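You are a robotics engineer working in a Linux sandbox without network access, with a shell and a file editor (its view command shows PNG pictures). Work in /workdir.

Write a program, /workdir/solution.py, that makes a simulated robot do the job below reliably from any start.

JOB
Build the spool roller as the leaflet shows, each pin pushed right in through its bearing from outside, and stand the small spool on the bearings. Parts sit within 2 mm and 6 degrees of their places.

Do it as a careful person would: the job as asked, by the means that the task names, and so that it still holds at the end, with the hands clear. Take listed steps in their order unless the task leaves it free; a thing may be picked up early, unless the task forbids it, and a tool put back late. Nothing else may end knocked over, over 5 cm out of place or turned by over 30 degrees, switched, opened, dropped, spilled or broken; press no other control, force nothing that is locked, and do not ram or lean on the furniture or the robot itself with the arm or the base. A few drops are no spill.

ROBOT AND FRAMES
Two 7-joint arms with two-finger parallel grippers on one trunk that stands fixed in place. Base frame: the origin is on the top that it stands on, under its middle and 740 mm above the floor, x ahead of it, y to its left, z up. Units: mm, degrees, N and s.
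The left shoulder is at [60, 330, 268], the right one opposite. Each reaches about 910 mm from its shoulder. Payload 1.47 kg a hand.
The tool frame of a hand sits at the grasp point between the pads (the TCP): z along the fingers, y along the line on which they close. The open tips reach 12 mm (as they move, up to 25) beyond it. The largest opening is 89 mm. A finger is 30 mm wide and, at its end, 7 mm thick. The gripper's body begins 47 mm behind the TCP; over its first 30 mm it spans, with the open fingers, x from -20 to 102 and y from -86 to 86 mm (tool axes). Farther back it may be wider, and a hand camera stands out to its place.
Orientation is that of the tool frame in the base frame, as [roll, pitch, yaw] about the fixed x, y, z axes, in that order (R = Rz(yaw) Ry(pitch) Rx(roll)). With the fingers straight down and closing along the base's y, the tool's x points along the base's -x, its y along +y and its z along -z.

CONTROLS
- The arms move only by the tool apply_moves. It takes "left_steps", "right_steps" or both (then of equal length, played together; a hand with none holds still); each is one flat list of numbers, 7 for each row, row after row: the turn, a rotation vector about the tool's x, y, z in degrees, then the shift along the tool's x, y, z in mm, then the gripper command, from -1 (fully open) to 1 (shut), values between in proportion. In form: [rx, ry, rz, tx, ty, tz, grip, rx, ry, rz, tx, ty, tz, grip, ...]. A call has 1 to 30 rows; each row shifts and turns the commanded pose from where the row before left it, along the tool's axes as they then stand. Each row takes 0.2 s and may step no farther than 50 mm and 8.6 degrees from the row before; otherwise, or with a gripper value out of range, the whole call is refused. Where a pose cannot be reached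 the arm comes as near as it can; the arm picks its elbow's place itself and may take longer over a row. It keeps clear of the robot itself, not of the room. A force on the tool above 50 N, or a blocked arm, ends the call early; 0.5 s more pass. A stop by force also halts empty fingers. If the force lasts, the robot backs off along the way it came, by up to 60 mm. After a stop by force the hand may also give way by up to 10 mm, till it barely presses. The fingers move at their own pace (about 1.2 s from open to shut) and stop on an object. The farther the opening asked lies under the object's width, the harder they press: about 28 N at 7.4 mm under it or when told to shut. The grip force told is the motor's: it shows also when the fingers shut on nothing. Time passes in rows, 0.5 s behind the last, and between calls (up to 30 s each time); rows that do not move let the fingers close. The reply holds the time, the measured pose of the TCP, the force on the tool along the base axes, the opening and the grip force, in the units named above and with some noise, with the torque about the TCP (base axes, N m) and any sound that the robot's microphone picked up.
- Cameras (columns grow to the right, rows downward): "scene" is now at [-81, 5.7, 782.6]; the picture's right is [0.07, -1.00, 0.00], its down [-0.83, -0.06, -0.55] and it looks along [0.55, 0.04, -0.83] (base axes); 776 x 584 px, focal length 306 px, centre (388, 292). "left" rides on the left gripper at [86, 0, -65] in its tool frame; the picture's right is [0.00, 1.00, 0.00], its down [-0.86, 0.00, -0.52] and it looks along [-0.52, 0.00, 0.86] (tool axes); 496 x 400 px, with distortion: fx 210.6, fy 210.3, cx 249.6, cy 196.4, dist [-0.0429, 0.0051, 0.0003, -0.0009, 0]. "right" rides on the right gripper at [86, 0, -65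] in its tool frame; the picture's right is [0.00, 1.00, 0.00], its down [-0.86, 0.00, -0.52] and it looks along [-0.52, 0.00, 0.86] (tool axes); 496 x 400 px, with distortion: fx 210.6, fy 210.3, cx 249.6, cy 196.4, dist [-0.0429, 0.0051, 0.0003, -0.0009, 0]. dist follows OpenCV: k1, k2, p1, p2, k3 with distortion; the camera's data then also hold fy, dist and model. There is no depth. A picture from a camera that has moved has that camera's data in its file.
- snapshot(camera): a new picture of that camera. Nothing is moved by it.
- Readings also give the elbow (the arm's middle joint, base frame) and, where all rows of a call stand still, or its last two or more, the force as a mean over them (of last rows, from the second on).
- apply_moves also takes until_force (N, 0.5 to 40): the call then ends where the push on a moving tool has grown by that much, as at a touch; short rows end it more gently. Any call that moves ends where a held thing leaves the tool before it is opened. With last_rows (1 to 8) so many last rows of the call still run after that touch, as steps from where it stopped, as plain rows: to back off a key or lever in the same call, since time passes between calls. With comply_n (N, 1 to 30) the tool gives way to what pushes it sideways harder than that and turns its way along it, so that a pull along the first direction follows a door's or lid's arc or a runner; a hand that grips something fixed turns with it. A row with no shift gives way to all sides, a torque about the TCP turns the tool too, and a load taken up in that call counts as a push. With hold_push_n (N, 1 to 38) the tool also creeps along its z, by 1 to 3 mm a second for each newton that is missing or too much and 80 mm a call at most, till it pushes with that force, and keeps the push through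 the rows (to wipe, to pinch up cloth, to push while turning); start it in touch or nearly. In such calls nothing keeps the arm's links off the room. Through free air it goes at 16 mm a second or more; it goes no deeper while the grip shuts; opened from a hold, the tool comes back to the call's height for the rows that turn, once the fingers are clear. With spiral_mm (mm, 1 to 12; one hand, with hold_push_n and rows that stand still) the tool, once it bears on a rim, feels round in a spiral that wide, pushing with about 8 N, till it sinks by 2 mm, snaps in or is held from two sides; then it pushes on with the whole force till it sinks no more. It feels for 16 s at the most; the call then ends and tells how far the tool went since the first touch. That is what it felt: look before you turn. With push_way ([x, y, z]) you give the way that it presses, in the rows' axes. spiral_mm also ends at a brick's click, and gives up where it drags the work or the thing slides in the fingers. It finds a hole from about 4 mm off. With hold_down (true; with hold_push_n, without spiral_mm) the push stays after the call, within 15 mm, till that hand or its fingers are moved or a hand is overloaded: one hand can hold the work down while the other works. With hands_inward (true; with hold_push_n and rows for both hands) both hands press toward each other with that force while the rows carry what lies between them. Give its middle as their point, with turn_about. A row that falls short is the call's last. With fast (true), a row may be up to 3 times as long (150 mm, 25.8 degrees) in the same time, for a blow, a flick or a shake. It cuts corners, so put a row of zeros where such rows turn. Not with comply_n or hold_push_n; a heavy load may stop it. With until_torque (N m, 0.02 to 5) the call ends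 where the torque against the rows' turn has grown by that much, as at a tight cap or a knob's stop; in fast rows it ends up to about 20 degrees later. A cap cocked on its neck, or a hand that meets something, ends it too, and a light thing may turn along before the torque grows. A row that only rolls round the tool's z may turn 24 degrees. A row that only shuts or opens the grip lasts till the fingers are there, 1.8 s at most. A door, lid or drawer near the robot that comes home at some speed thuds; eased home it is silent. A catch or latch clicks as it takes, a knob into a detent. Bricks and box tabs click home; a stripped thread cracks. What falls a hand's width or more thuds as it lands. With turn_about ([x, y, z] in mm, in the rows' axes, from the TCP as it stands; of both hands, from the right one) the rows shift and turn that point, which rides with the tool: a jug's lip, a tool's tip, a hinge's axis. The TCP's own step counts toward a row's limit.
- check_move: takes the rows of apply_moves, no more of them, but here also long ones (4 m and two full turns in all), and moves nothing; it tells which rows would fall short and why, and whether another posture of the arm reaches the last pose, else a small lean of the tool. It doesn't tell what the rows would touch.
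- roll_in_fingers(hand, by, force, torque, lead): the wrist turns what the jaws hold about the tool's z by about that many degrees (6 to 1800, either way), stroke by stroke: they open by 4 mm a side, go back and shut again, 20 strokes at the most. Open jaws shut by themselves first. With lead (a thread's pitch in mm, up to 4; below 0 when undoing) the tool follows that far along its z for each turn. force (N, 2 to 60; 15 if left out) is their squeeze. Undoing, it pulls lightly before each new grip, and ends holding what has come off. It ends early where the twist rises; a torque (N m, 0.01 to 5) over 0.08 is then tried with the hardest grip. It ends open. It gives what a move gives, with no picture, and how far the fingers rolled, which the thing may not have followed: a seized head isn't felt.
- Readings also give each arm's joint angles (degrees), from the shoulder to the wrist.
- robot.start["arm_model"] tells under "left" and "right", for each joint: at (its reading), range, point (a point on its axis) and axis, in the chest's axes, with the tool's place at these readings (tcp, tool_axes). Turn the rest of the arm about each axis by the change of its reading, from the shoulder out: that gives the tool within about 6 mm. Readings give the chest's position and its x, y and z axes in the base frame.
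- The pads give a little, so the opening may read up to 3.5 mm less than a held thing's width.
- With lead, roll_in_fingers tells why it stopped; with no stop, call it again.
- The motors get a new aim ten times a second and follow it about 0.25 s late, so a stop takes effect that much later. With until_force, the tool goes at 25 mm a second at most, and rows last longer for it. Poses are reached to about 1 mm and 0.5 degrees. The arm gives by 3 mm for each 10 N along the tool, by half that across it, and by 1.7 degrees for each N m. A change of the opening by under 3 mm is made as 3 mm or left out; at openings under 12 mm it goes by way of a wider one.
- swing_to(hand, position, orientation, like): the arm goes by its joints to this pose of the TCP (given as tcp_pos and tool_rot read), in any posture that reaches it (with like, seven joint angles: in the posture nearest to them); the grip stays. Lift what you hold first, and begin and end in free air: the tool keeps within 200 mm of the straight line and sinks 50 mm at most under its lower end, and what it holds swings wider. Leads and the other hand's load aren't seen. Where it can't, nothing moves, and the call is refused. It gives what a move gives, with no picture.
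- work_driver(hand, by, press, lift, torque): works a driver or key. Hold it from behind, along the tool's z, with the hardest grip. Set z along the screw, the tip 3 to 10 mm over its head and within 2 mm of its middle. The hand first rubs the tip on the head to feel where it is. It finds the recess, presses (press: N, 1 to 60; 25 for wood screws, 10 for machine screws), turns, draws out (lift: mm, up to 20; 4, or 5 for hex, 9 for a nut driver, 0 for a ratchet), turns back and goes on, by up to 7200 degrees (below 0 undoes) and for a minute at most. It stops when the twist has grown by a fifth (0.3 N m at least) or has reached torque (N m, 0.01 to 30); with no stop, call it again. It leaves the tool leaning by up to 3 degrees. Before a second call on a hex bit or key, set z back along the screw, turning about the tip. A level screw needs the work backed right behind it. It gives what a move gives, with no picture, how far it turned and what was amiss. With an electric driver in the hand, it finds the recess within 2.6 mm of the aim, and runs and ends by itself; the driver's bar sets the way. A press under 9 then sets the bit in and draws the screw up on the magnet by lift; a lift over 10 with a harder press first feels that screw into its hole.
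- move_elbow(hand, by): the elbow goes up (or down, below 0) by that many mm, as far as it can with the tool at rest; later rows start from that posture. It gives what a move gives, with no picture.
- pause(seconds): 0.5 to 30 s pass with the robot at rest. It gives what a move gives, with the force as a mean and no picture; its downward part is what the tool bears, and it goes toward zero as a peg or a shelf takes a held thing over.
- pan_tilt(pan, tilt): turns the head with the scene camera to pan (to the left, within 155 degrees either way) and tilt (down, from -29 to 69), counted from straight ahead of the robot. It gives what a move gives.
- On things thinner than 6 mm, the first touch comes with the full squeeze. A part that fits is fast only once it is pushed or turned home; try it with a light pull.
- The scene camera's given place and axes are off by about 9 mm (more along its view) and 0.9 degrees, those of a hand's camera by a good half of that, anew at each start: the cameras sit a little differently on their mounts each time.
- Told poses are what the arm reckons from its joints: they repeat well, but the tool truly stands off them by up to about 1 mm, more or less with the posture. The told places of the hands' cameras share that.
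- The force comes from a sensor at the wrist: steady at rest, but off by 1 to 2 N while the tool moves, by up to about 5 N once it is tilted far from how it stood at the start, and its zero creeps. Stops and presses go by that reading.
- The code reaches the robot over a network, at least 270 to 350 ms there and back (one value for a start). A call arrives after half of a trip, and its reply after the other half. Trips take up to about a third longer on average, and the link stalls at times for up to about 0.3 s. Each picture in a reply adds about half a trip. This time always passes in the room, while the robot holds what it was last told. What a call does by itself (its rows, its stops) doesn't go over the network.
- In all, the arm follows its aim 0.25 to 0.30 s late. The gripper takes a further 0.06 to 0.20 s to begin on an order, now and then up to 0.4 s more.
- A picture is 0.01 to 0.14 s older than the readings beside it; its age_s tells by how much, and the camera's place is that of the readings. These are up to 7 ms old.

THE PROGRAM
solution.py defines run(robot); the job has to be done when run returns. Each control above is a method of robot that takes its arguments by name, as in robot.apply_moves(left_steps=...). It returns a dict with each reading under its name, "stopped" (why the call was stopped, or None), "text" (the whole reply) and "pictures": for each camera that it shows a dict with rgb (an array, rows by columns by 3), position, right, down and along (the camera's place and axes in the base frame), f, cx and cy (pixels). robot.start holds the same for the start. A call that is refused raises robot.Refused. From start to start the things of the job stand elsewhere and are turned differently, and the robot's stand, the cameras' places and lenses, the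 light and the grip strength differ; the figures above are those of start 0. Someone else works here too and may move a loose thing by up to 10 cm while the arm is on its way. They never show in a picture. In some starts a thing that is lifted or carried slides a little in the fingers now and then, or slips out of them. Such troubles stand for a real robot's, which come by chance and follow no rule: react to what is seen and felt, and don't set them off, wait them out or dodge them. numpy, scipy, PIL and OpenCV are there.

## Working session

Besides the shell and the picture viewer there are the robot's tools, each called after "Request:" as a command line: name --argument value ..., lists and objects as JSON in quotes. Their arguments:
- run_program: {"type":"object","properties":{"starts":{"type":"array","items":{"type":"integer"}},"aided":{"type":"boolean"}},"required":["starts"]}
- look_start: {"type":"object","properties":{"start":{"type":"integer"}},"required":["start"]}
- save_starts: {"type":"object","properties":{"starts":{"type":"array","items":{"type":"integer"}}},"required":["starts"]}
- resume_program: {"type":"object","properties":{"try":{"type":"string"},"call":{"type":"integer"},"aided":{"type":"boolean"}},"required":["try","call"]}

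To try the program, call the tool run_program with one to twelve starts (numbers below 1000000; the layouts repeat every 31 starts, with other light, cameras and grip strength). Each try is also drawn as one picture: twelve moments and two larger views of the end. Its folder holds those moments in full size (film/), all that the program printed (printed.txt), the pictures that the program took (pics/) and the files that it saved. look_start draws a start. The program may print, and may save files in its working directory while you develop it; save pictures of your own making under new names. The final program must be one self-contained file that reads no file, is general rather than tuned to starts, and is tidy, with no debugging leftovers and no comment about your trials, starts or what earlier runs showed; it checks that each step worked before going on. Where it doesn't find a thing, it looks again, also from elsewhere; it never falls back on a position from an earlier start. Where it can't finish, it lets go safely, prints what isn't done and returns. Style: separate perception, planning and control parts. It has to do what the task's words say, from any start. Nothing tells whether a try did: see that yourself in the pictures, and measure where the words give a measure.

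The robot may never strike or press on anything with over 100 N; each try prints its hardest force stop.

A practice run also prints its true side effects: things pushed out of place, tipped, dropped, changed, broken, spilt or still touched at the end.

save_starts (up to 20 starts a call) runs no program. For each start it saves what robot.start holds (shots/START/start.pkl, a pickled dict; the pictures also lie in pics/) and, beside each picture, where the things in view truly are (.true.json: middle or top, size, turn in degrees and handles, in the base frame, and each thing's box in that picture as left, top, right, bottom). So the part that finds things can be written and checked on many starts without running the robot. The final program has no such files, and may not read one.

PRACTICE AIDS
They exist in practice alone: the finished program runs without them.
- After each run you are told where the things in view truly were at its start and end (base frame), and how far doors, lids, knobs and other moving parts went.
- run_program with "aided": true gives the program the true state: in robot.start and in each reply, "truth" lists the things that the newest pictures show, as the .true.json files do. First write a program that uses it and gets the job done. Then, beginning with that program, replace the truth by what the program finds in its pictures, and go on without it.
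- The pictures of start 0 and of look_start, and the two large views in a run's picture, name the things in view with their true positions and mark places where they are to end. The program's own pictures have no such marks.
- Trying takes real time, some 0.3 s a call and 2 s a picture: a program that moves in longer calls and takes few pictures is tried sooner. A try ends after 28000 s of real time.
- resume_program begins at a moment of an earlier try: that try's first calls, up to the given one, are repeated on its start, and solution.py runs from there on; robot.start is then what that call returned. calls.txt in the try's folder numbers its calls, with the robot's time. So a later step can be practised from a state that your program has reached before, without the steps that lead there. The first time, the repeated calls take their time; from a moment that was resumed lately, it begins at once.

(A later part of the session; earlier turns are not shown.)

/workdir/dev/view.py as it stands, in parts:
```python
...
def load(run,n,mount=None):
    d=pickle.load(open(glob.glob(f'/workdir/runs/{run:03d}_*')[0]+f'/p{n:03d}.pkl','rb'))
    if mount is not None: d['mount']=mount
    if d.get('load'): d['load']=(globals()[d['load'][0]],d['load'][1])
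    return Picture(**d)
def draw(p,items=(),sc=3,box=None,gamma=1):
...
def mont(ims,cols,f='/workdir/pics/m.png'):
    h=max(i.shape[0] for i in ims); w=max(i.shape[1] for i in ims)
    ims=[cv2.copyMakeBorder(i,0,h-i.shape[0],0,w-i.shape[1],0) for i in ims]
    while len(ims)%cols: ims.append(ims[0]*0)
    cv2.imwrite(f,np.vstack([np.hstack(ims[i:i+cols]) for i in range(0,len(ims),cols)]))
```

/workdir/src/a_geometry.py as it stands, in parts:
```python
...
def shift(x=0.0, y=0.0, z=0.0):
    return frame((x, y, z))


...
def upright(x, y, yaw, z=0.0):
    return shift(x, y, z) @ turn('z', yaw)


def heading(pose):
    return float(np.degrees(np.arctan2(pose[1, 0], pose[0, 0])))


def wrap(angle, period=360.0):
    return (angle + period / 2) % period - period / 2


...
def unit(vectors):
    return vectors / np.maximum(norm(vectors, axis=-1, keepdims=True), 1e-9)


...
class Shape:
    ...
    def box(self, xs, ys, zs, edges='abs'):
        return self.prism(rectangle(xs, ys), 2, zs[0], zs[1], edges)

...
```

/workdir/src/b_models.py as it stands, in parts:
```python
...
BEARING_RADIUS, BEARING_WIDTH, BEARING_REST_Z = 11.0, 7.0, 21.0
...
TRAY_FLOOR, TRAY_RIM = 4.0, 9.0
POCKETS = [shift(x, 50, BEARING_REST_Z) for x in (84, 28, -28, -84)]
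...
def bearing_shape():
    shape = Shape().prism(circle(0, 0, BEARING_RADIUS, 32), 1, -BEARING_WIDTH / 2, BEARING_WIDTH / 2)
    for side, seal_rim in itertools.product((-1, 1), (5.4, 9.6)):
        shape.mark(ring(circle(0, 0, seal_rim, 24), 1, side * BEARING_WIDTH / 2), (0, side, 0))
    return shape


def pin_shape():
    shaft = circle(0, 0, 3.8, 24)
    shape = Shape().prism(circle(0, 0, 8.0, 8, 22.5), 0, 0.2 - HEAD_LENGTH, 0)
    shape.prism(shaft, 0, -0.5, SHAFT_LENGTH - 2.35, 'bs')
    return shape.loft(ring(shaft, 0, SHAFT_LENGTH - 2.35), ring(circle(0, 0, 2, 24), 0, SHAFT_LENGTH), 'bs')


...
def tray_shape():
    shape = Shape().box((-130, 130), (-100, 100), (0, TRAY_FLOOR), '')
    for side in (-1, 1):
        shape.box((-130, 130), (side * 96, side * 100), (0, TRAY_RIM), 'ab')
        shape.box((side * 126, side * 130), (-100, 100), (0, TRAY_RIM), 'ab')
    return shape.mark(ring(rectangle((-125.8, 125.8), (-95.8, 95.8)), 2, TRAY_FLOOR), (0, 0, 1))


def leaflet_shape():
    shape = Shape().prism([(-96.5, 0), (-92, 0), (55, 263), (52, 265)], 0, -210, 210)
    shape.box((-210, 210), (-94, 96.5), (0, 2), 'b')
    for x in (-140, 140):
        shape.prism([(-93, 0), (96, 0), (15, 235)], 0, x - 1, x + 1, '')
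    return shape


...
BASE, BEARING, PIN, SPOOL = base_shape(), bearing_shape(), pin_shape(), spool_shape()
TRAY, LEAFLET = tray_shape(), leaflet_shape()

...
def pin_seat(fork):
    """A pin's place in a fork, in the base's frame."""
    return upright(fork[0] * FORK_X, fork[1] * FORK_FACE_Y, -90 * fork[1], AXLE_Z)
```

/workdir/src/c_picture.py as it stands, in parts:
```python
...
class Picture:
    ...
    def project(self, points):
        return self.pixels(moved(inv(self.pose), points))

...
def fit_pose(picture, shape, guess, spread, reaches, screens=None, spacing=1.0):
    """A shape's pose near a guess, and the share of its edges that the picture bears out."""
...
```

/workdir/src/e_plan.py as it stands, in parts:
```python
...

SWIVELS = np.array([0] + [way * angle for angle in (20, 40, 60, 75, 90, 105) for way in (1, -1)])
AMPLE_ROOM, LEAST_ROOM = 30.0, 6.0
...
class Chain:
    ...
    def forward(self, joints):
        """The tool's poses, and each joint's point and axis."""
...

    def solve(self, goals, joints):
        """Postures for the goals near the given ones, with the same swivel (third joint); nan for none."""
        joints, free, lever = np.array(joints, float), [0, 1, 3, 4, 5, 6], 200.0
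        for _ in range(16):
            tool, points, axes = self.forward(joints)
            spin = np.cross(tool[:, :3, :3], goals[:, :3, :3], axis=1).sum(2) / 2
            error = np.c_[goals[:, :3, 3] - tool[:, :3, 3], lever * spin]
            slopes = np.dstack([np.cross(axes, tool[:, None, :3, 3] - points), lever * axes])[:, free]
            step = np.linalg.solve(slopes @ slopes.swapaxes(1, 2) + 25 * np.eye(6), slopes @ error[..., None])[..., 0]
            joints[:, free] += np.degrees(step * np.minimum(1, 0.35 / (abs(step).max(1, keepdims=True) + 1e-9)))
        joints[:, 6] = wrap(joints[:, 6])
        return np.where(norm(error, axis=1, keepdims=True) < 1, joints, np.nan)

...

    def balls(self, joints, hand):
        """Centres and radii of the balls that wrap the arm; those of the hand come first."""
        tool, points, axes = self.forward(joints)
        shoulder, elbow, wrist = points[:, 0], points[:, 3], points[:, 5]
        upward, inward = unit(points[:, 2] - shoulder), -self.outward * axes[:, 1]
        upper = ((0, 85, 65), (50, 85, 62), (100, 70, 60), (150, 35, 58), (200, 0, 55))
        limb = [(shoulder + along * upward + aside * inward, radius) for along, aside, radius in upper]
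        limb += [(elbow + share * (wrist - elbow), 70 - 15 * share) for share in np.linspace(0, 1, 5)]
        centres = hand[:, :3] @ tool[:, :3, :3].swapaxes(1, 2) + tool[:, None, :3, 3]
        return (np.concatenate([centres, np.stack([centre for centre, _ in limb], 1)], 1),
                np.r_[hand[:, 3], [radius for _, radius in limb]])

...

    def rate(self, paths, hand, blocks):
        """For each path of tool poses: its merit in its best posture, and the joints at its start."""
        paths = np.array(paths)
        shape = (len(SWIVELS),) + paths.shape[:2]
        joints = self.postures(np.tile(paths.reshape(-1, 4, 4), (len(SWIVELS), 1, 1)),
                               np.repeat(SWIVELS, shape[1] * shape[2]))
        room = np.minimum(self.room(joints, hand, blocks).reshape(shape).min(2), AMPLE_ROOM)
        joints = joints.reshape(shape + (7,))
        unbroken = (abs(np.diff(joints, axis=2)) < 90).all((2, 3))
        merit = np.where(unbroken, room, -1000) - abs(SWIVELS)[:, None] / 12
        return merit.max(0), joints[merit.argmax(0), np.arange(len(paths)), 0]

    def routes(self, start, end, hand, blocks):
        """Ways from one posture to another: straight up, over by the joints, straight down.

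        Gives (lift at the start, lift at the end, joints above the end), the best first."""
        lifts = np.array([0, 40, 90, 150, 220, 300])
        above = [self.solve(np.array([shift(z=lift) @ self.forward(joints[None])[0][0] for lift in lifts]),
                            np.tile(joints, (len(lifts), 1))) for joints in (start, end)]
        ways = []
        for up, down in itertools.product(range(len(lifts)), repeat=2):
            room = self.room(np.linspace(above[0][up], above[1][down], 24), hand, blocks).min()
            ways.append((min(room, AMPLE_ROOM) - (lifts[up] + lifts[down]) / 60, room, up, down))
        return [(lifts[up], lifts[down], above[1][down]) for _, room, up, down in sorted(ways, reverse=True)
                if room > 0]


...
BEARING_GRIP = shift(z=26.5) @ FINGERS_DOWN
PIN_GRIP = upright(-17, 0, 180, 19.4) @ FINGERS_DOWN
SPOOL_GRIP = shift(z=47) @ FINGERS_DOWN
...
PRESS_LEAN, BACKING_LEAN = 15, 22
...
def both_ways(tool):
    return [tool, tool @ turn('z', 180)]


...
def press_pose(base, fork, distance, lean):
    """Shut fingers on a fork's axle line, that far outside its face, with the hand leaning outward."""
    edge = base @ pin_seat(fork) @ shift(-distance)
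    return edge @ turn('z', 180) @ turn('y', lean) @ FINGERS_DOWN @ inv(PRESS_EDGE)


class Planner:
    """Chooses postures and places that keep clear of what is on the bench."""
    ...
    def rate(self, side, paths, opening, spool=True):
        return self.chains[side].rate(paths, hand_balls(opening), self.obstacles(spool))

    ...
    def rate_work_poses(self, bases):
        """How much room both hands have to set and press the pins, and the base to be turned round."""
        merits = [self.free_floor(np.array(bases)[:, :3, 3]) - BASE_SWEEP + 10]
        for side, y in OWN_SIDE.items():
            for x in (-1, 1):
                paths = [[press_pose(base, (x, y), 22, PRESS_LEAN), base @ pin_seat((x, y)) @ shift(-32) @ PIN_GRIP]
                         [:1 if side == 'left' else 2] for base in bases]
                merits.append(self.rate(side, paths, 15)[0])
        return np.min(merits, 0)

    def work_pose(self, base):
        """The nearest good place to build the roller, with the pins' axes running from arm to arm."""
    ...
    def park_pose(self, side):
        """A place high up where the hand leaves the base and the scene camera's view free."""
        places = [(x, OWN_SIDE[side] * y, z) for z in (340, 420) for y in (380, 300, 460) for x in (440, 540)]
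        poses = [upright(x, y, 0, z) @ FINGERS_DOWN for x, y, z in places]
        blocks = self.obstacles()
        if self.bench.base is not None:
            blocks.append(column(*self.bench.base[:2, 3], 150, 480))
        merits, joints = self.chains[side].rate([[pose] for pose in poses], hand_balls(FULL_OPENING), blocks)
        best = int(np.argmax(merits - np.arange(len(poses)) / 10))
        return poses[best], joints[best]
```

```bash
cd /workdir && python - <<'E'
s=open('src/e_plan.py').read()
a=s.index("    def solve(self, goals, joints):");b=s.index("    def balls(self")
s=s[:a]+'''    def solve(self, goals, joints, elbows=None):
        """Postures for the goals near the given ones, nan for none; elbows sets how far out the elbow stands."""
        joints, lever = np.array(joints, float), 200.0
        outward = unit(np.cross((0, 0, self.outward), goals[:, :3, 3] - self.points[0]))
        for _ in range(18):
            tool, points, axes = self.forward(joints)
            spin = np.cross(tool[:, :3, :3], goals[:, :3, :3], axis=1).sum(2) / 2
            error = np.c_[goals[:, :3, 3] - tool[:, :3, 3], lever * spin]
            slopes = np.dstack([np.cross(axes, tool[:, None, :3, 3] - points), lever * axes])
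            if elbows is not None:
                sideways = (np.cross(axes, points[:, 3:4] - points) * outward[:, None]).sum(2) * (np.arange(7) < 3)
                error = np.c_[error, elbows - ((points[:, 3] - points[:, 0]) * outward).sum(1)]
                slopes = np.dstack([slopes, sideways])
            step = np.linalg.solve(slopes @ slopes.swapaxes(1, 2) + 50 * np.eye(7), slopes @ error[..., None])[..., 0]
            joints += np.degrees(step * np.minimum(1, 0.35 / (abs(step).max(1, keepdims=True) + 1e-9)))
        return np.where(norm(error[:, :6], axis=1, keepdims=True) < 1, joints, np.nan)

    def postures(self, goals, elbows):
        """Elbow-up postures for the goals."""
        way = goals[:, :3, 3] - self.points[0]
        azimuth = np.degrees(np.arctan2(way[:, 1], way[:, 0]))
        roll = np.degrees(np.arctan2(goals[:, 1, 0], goals[:, 0, 0])) - azimuth
        seeds, swivels = np.tile([0.0, 0, 0, 120, 0, 60, 0], (len(goals), 1)), 50 * np.tanh(elbows / 60)
        seeds[:, 0], seeds[:, 1] = -self.outward * azimuth - swivels, 10 + abs(elbows) / 5
        seeds[:, 2], seeds[:, 6] = swivels, self.outward * roll
        return wrap(self.solve(goals, seeds, elbows) - self.limits.mean(1)) + self.limits.mean(1)

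'''+s[b:]
a=s.index("    def rate(self, paths, hand");b=s.index("    def routes(self")
s=s[:a]+'''    def rate(self, paths, hand, blocks):
        """For each path of tool poses and each place of the elbow: the merit, and the joints at its start."""
        goals, elbows = np.repeat(paths, len(ELBOWS), 0).swapaxes(0, 1), np.tile(ELBOWS, len(paths))
        postures = [self.postures(goals[0], elbows)]
        for goal in goals[1:]:
            postures.append(self.solve(goal, postures[-1]))
        room = np.min([self.room(joints, hand, blocks) for joints in postures], 0)
        merits = np.minimum(room, AMPLE_ROOM) - abs(elbows) / 30 - np.nan_to_num(abs(postures[0][:, 2])) / 30
        return merits.reshape(len(paths), -1), postures[0].reshape(len(paths), -1, 7)

'''+s[b:]
s=s.replace("SWIVELS = np.array([0] + [way * angle for angle in (20, 40, 60, 75, 90, 105) for way in (1, -1)])","ELBOWS = np.array([0, 45, -45, 90, -90, 150, -150])")
s=s.replace("merits.append(self.rate(side, paths, 15)[0])","merits.append(self.rate(side, paths, 15)[0].max(1))")
s=s.replace("""                paths = [[press_pose(base, (x, y), 22, PRESS_LEAN), base @ pin_seat((x, y)) @ shift(-32) @ PIN_GRIP]
                         [:1 if side == 'left' else 2] for base in bases]
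""","""                paths = [[base @ pin_seat((x, y)) @ shift(-32) @ PIN_GRIP, press_pose(base, (x, y), 28, PRESS_LEAN)]
                         for base in bases]
""")
s=s.replace("""        best = int(np.argmax(merits - np.arange(len(poses)) / 10))
        return poses[best], joints[best]""","""        best = int(np.argmax(merits.max(1) - np.arange(len(poses)) / 10))
        return poses[best], joints[best, merits[best].argmax()]""")
open('src/e_plan.py','w').write(s)
E
cat > dev/t4.py <<'E'
exec(open('/workdir/dev/view.py').read())
import json,time,types
for s in map(int,sys.argv[1:]):
    st=pickle.load(open(f'shots/{s}/start.pkl','rb'))
    th=json.load(open(f'shots/{s}/pics/000_scene.true.json'))['things'];t={x['name']:x for x in th}
    def P(n,z=0): return upright(*t[n]['centre'][:2],t[n]['yaw'],z)
    b=types.SimpleNamespace(leaflet=P('leaflet'),spool=P('small spool',75.5),spool_tray=P('small spool'),tray=P('roller parts tray'),base=P('roller base'),inside_table=lambda p:np.full(len(p),200.))
    pl=Planner(st,b);t0=time.time()
    W,m=pl.work_pose(b.base);out=f'{s:2d} work d{(W-b.base)[:2,3]} yaw{heading(W):4.0f} m{m:3.0f} {time.time()-t0:.1f}s'
    m,q=pl.rate('left',[[shift(z=130)@g,g] for g in both_ways(b.spool@SPOOL_GRIP)],89,False);out+=f' spool {m.max():.0f} {q.reshape(-1,7)[m.argmax(),:3].round()}'
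    out+=' bear'
    for K in POCKETS:
        out+=' '+'/'.join(f'{max(-99,pl.rate(h,[[shift(z=60)@g,g] for g in both_ways(b.tray@K@BEARING_GRIP)],22)[0].max()):.0f}' for h in ('right','left'))
    out+=' pins'
    for x in th:
        if x['name']=='axle pin':
            out+=' '+'/'.join(f"{max(-99,pl.rate(h,[[shift(z=60)@g,g] for g in [upright(*x['centre'][:2],x['yaw']+a,11.5)@shift(-5)@PIN_GRIP for a in (90,-90)]],30)[0].max(1).min()):.0f}" for h in ('right','left'))
    print(out,flush=True)
E
python dev/t4.py $(seq 0 10) $(seq 12 30)
```

```text
 0 work d[0. 0.] yaw   0 m 26 0.7s spool 25 [ 45.  38. -57.] bear 30/30 30/30 23/30 -3/30 pins -7/30 20/30 30/30 30/30
 1 work d[0. 0.] yaw   0 m 27 0.7s spool 25 [ 47.  31. -59.] bear 30/30 30/30 14/30 -12/30 pins -19/30 9/30 30/30 30/26
 2 work d[0. 0.] yaw   0 m 27 0.7s spool 23 [ 145.   18. -152.] bear 30/30 30/30 30/30 30/-99 pins 27/-99 25/-99 26/28 27/30
 3 work d[  0. -50.] yaw  15 m 29 0.7s spool 30 [  4. -10.  -0.] bear 30/30 30/30 30/30 30/16 pins 26/-99 26/-99 30/30 30/30
 4 work d[0. 0.] yaw   0 m 30 0.7s spool 30 [-2. -6. -0.] bear 30/30 30/30 30/30 24/1 pins 24/-99 25/-99 29/30 30/30
 5 work d[0. 0.] yaw -30 m 27 0.7s spool 30 [15. -8.  0.] bear 24/30 24/20 24/-99 24/-99 pins 26/-99 24/-99 22/-99 22/-9
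 6 work d[0. 0.] yaw   0 m 27 0.7s spool 25 [ 50.  33. -58.] bear 30/30 30/30 28/30 2/30 pins -5/30 22/30 30/30 30/23
 7 work d[0. 0.] yaw  30 m 30 0.7s spool 30 [ 3. -8.  0.] bear 30/30 30/30 30/30 30/5 pins 24/-99 26/-99 30/30 30/30
 8 work d[-30. -25.] yaw  30 m 30 0.7s spool 24 [ 124.   11. -123.] bear 30/30 30/30 30/30 30/30 pins 24/-99 30/-5 30/30 30/30
 9 work d[ 30. -25.] yaw -15 m 30 0.6s spool 30 [ 9. 28. -0.] bear 15/14 30/22 20/30 -5/30 pins -16/30 11/30 30/28 27/24
10 work d[  0. -25.] yaw  15 m 27 0.7s spool 27 [ 42.  19. -39.] bear 30/30 30/30 30/30 5/30 pins 1/30 28/30 30/30 30/28
12 work d[0. 0.] yaw   0 m 27 0.6s spool 27 [ 32.  25. -33.] bear 30/30 30/30 26/30 1/30 pins -9/30 18/30 30/30 30/27
13 work d[0. 0.] yaw   0 m 30 0.7s spool 30 [  9. -15.  -0.] bear 30/30 30/27 30/-99 24/-99 pins 24/-99 22/-99 30/-99 30/-99
14 work d[0. 0.] yaw   0 m 28 0.7s spool 27 [ 34.  23. -34.] bear 30/30 30/30 23/30 -2/30 pins -11/30 17/30 30/30 30/27
15 work d[0. 0.] yaw   0 m 28 0.7s spool 23 [-154.   19.  153.] bear 30/30 30/30 30/30 30/18 pins 24/-99 22/-99 28/30 30/30
16 work d[30.  0.] yaw -15 m 28 0.6s spool 24 [-124.   14.  143.] bear 30/30 30/17 23/-99 24/-99 pins 26/-99 24/-99 22/-99 23/0
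17 work d[-30.   0.] yaw  30 m 30 0.6s spool 30 [12. -6. -0.] bear 30/30 30/30 26/-99 24/-99 pins 27/-99 26/-99 24/-99 22/28
18 work d[0. 0.] yaw -30 m 26 0.6s spool 24 [ 133.   13. -136.] bear 30/30 30/30 30/30 30/22 pins 26/-99 30/-99 30/25 30/28
19 work d[-30. -25.] yaw  30 m 30 0.6s spool 24 [-135.   13.  137.] bear 30/30 30/30 30/30 30/28 pins 26/-99 30/-99 30/30 30/30
20 work d[0. 0.] yaw -30 m 30 0.6s spool 30 [ 11. -13.  -0.] bear 30/30 30/30 30/-99 30/-99 pins 24/-99 22/-99 22/-99 30/-99
21 work d[0. 0.] yaw -15 m 30 0.7s spool 30 [ 12. -12.  -0.] bear 30/30 30/30 29/-99 24/-99 pins 26/-99 24/-99 22/-99 22/18
22 work d[0. 0.] yaw   0 m 27 0.6s spool 28 [10. -9.  0.] bear 29/30 24/14 24/-99 24/-99 pins 26/-99 24/-99 22/-99 22/-99
23 work d[0. 0.] yaw -30 m 27 0.7s spool 30 [12. -9.  0.] bear 24/30 24/9 24/-99 24/-99 pins 25/-99 26/-99 24/-99 22/22
24 work d[  0. -50.] yaw   0 m 30 0.7s spool 30 [ 12. -15.  -0.] bear 30/30 30/28 30/-99 30/-99 pins 26/-99 24/-99 22/-99 22/9
25 work d[0. 0.] yaw  45 m 30 0.7s spool 27 [-12.  -9.   0.] bear 30/30 30/30 30/30 30/30 pins 30/30 30/30 30/30 30/30
26 work d[0. 0.] yaw -15 m 30 0.6s spool 26 [ -6. -14.   0.] bear 30/30 30/30 30/30 30/-99 pins 25/-99 27/-99 27/30 30/30
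27 work d[  0. -25.] yaw   0 m 30 0.7s spool 30 [-3. -9.  0.] bear 30/30 30/30 30/30 30/3 pins 25/-99 27/-99 30/30 30/30
28 work d[  0. -25.] yaw   0 m 30 0.6s spool 30 [ -8. -10.  -0.] bear 30/30 30/30 30/30 30/30 pins 27/-99 27/5 30/30 30/30
29 work d[ 30. -25.] yaw   0 m 30 0.7s spool 30 [10. 18.  0.] bear 30/30 30/30 28/30 3/30 pins -8/30 19/30 30/27 30/25
30 work d[0. 0.] yaw -30 m 30 0.7s spool 30 [ 15. -12.  -0.] bear 30/30 30/30 25/-99 24/-99 pins 27/-99 25/-99 24/-99 22/14
```

```bash
cd /workdir && sed -i 's|- np.nan_to_num(abs(postures\[0\]\[:, 2\])) / 30|- np.nan_to_num(postures[0][:, 2] / 45) ** 2|' src/e_plan.py && cat runs/025_start1/printed.txt | head -12; cat > /tmp/v.py <<'E'
exec(open('/workdir/dev/view.py').read())
ims=[]
for n in (2,4,6):
    try: p=load(25,n)
    except Exception as e: print(e);continue
    ims.append(draw(p,sc=2,box=[60,20,440,300]))
p=load(8,3);ims.append(draw(p,sc=2,box=[60,90,440,370]))
mont(ims,2)
E
ls runs/025_start1; python /tmp/v.py
```

```text
view [30.] [[ 40.85 -44.38   0.   154.88   0.    69.51 -94.15]]
   [p1] mount 0.81 [-5.09  2.29  1.91 -0.09  0.09 -0.21]
[ 40.7 -44.2   0.3 154.8  -0.1  69.5 -94.3]
view [30.] [[ 40.85 -41.39   0.   161.66   0.    59.73 -94.15]]
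[ 40.8 -41.5  -0.1 161.6   0.   59.9 -94.5]
view [30.] [[ 54.18 -40.65   0.   161.25   0.    59.4   99.18]]
[ 51.5 -40.9   2.6 161.5   2.   59.2  97.4]
at [ 138.25 -165.04  127.5 ] 45.00000000000001 0 [ 64.65 -62.84   0.   177.77   0.    65.06  19.65] [ 64.  -63.4   0.9 178.    0.7  65.1  19.1]
    every row is in reach
swing 40 [ 29.   -74.64  40.   175.12  39.26  78.39 -12.79] swing_to was refused: it found no way there; nothing moved
at [ 138.25 -165.04  127.5 ] 45.00000000000001 -40 [100.31 -74.62 -40.   175.11 -39.25  78.4   52.1 ] [ 96.4 -72.3 -36.5 175.6 -35.7  75.7  48.4]
    every row is in reach
calls.txt
film
film.png
p001.pkl
p002.pkl
p003.pkl
p004.pkl
pics
printed.txt
solution.py
[Errno 2] No such file or directory: '/workdir/runs/025_start1/p006.pkl'
```

View /workdir/pics/m.png

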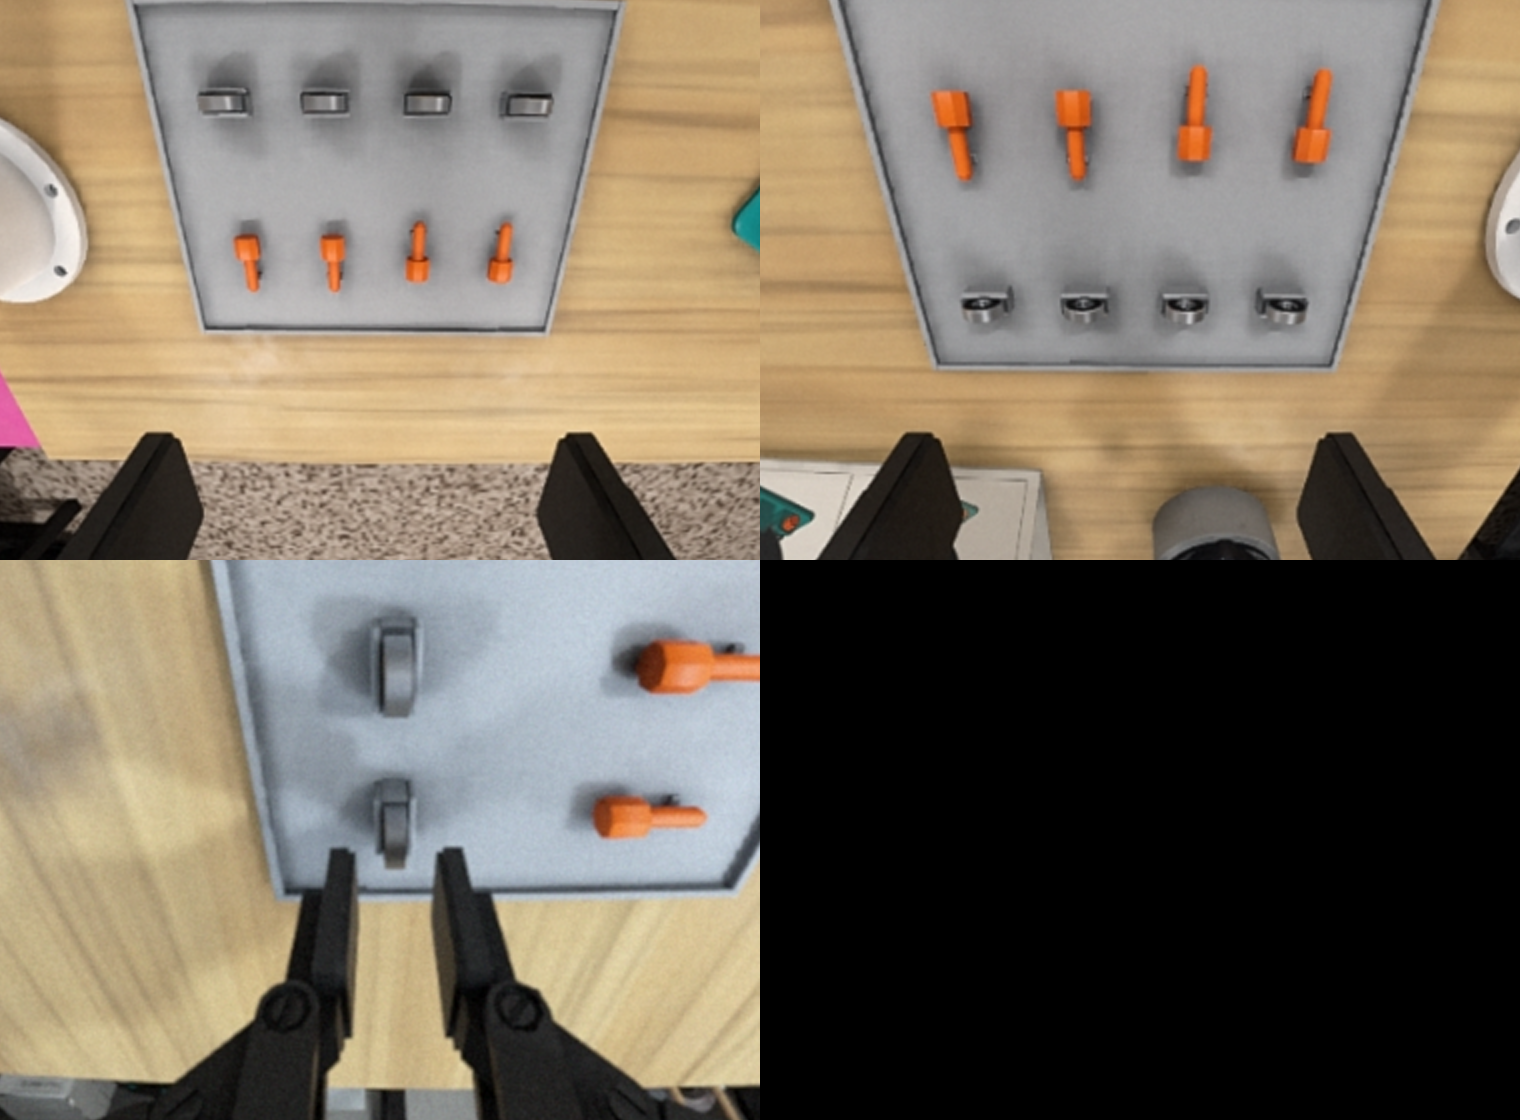

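```bash
cd /workdir && cat > /tmp/v.py <<'E'
exec(open('/workdir/dev/view.py').read())
def pocket(X,Y,x,y,top):
    s=bearing_shape()
    for side in (-1,1):
        s.box((-X,X),(side*y,side*Y),(-17,top),'');s.box((side*x,side*X),(-Y,Y),(-17,top),'')
    s.box((-X,X),(-Y,Y),(-17,top),'bs')
    return s
ims=[]
S=pocket(13.5,6,11.5,4,-2)
for r,n,K in ((8,3,upright(399,-402,92,21)),(8,7,upright(397,-346,92,21)),(25,4,upright(257,-47,45,21)),(25,4,upright(218,-86,45,21)),(19,1,upright(395,-290,92,21)),(19,1,upright(399,-402,92,21)@shift(168))):
    p=load(r,n)
    if r!=19: K,s=fit_pose(p,BEARING,K,[1,1,.5,0,0,1],[3,2,1.5],spacing=.7)
    uv=p.project(K[:3,3]);b=[uv[0]-30,uv[1]-35,uv[0]+30,uv[1]+25]
    ims+=[draw(p,sc=7,box=b),draw(p,[(S,K)],sc=7,box=b)]
mont(ims,4)
E
python /tmp/v.py
```

```text
(no output)
```

View /workdir/pics/m.png

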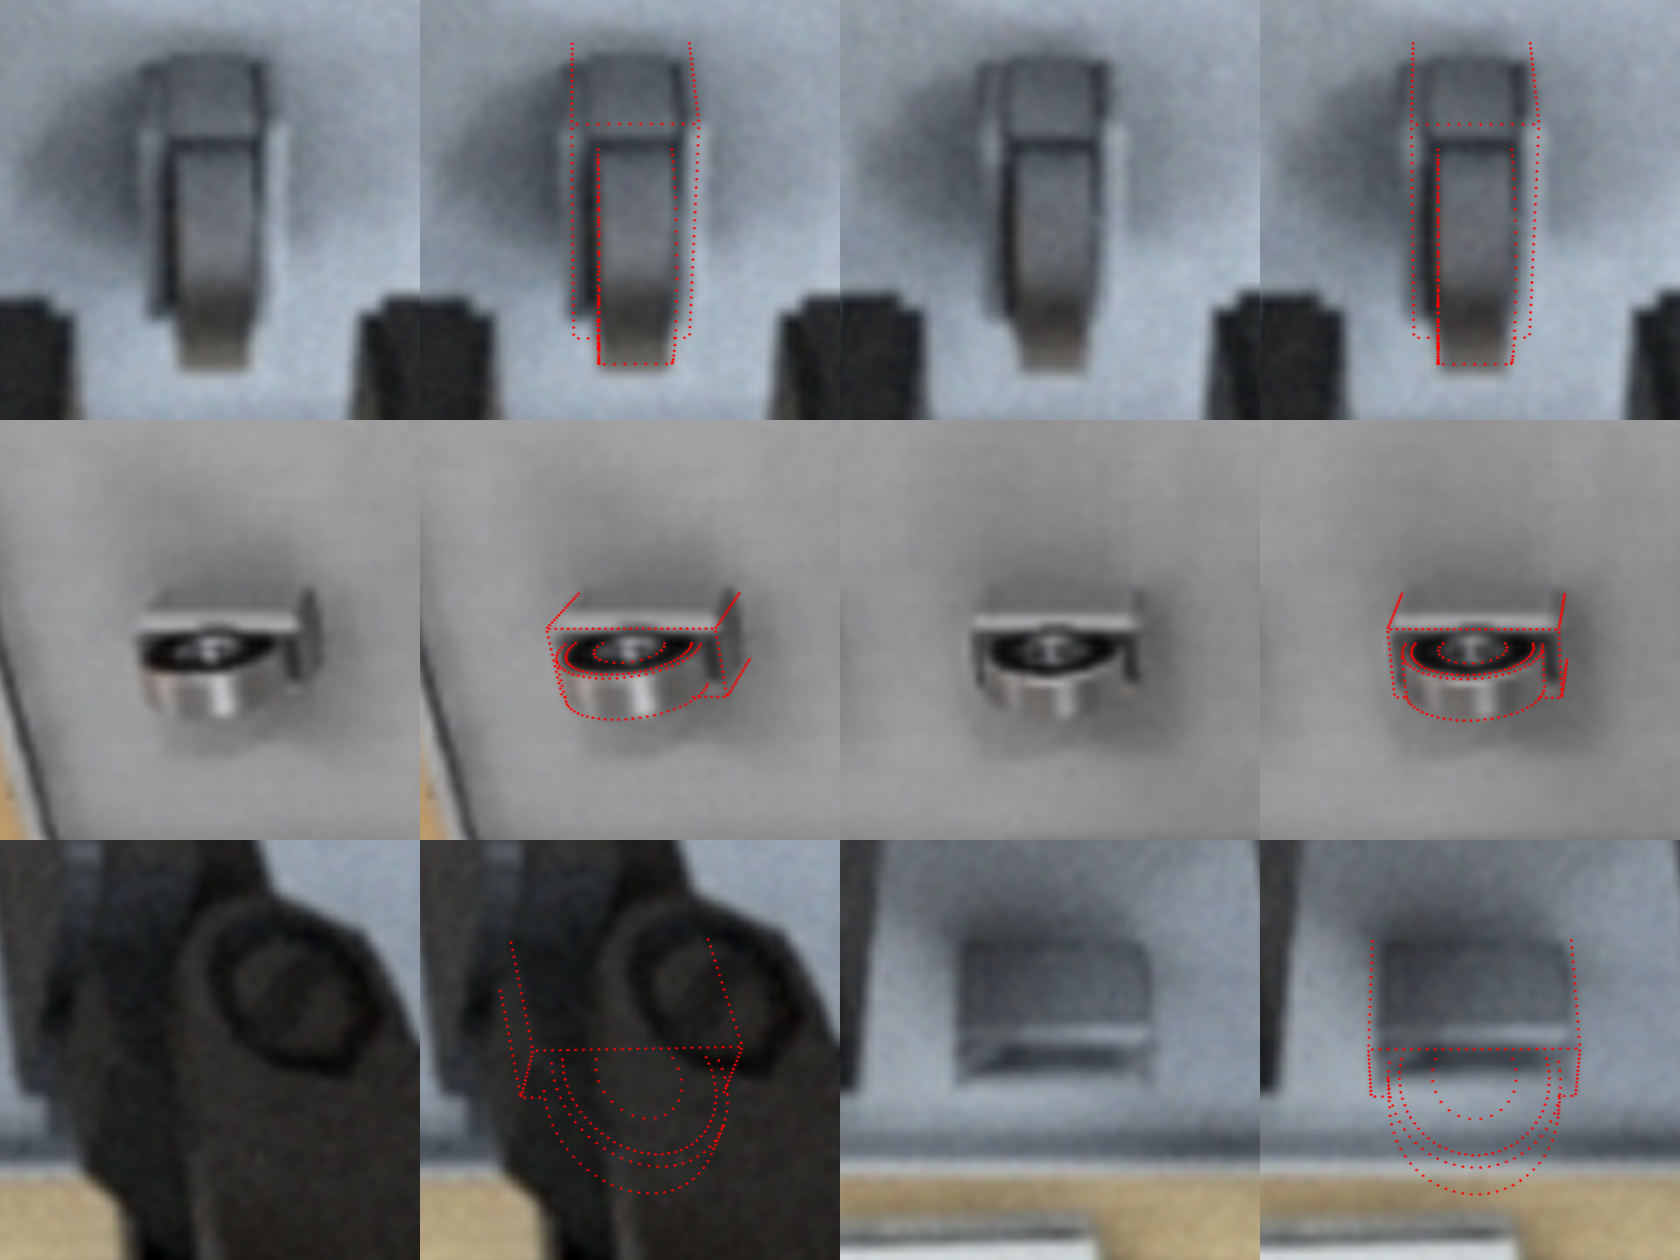

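```bash
cd /workdir && python - <<'E'
s=open('src/b_models.py').read()
s=s.replace("(5.4, 9.6)","(6.0, 9.6)")
s=s.replace('''def pin_shape():''','''def pocketed_bearing_shape():
    shape = bearing_shape()
    for side in (-1, 1):
        shape.box((-13, 13), (side * 4, side * 7), (TRAY_FLOOR - BEARING_REST_Z, -3.3), 'b')
        shape.box((side * 11.5, side * 14.5), (-4, 4), (TRAY_FLOOR - BEARING_REST_Z, -3.3), 'b')
    return shape


def pin_shape():''')
s=s.replace("TRAY, LEAFLET = tray_shape(), leaflet_shape()","TRAY, LEAFLET, POCKETED_BEARING = tray_shape(), leaflet_shape(), pocketed_bearing_shape()")
open('src/b_models.py','w').write(s)
E
cat > /tmp/v.py <<'E'
exec(open('/workdir/dev/view.py').read())
ims=[];S=POCKETED_BEARING
for r,n,K in ((8,3,upright(399,-402,92,21)),(8,7,upright(397,-346,92,21)),(8,11,upright(395,-290,92,21)),(8,15,upright(393,-234,92,21)),(25,4,upright(257,-47,45,21)),(25,4,upright(218,-86,45,21)),(25,4,upright(139,-165,45,21)),(19,1,upright(399,-402,92,21)@shift(168))):
    p=load(r,n);res=[]
    for x,y in itertools.product((-4,-2,0,2,4),repeat=2):
        Q,s=fit_pose(p,S,K@shift(x,y),[2,2,0,0,0,1],[3,2,1.5],spacing=.7);res.append((round(s,2),tuple((inv(K)@Q)[:2,3].round(1)),Q))
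    res.sort(key=lambda a:-a[0]);seen=[]
    for s,d,Q in res:
        if all(norm(np.subtract(d,e[1]))>.8 for e in seen): seen.append((s,d))
    print(r,n,[(float(s),list(map(float,d))) for s,d in seen[:4]])
    K=res[0][2];uv=p.project(K[:3,3]);b=[uv[0]-30,uv[1]-35,uv[0]+30,uv[1]+25]
    ims+=[draw(p,[(S,K)],sc=6,box=b)]
mont(ims,4)
E
python /tmp/v.py
```

```text
8 3 [(0.8, [-0.4, -0.2]), (0.78, [2.8, -0.2]), (0.74, [-2.5, -0.2]), (0.62, [4.8, -0.4])]
8 7 [(0.72, [2.0, -0.3]), (0.71, [-1.0, -0.3]), (0.69, [-2.5, -0.3]), (0.62, [6.1, -0.4])]
8 11 [(0.77, [-0.2, -0.2]), (0.76, [1.8, -0.2]), (0.72, [-3.3, -0.2]), (0.61, [4.8, -0.5])]
8 15 [(0.83, [-0.1, -0.0]), (0.79, [-3.0, -0.0]), (0.76, [4.0, 0.0]), (0.66, [6.1, -0.2])]
25 4 [(0.74, [-0.1, -1.1]), (0.74, [1.5, -0.9]), (0.64, [1.4, 6.4]), (0.6, [-3.6, -1.2])]
25 4 [(0.69, [1.2, -1.1]), (0.64, [-1.7, -1.2]), (0.64, [-0.9, -1.1]), (0.56, [4.0, 1.7])]
25 4 [(0.64, [-0.0, -1.5]), (0.62, [5.4, -1.9]), (0.61, [-0.1, -0.7]), (0.61, [2.0, -1.9])]
19 1 [(0.0, [-4.0, -4.0]), (0.0, [-4.0, -2.0]), (0.0, [-4.0, -0.0]), (0.0, [-4.0, 2.0])]
```

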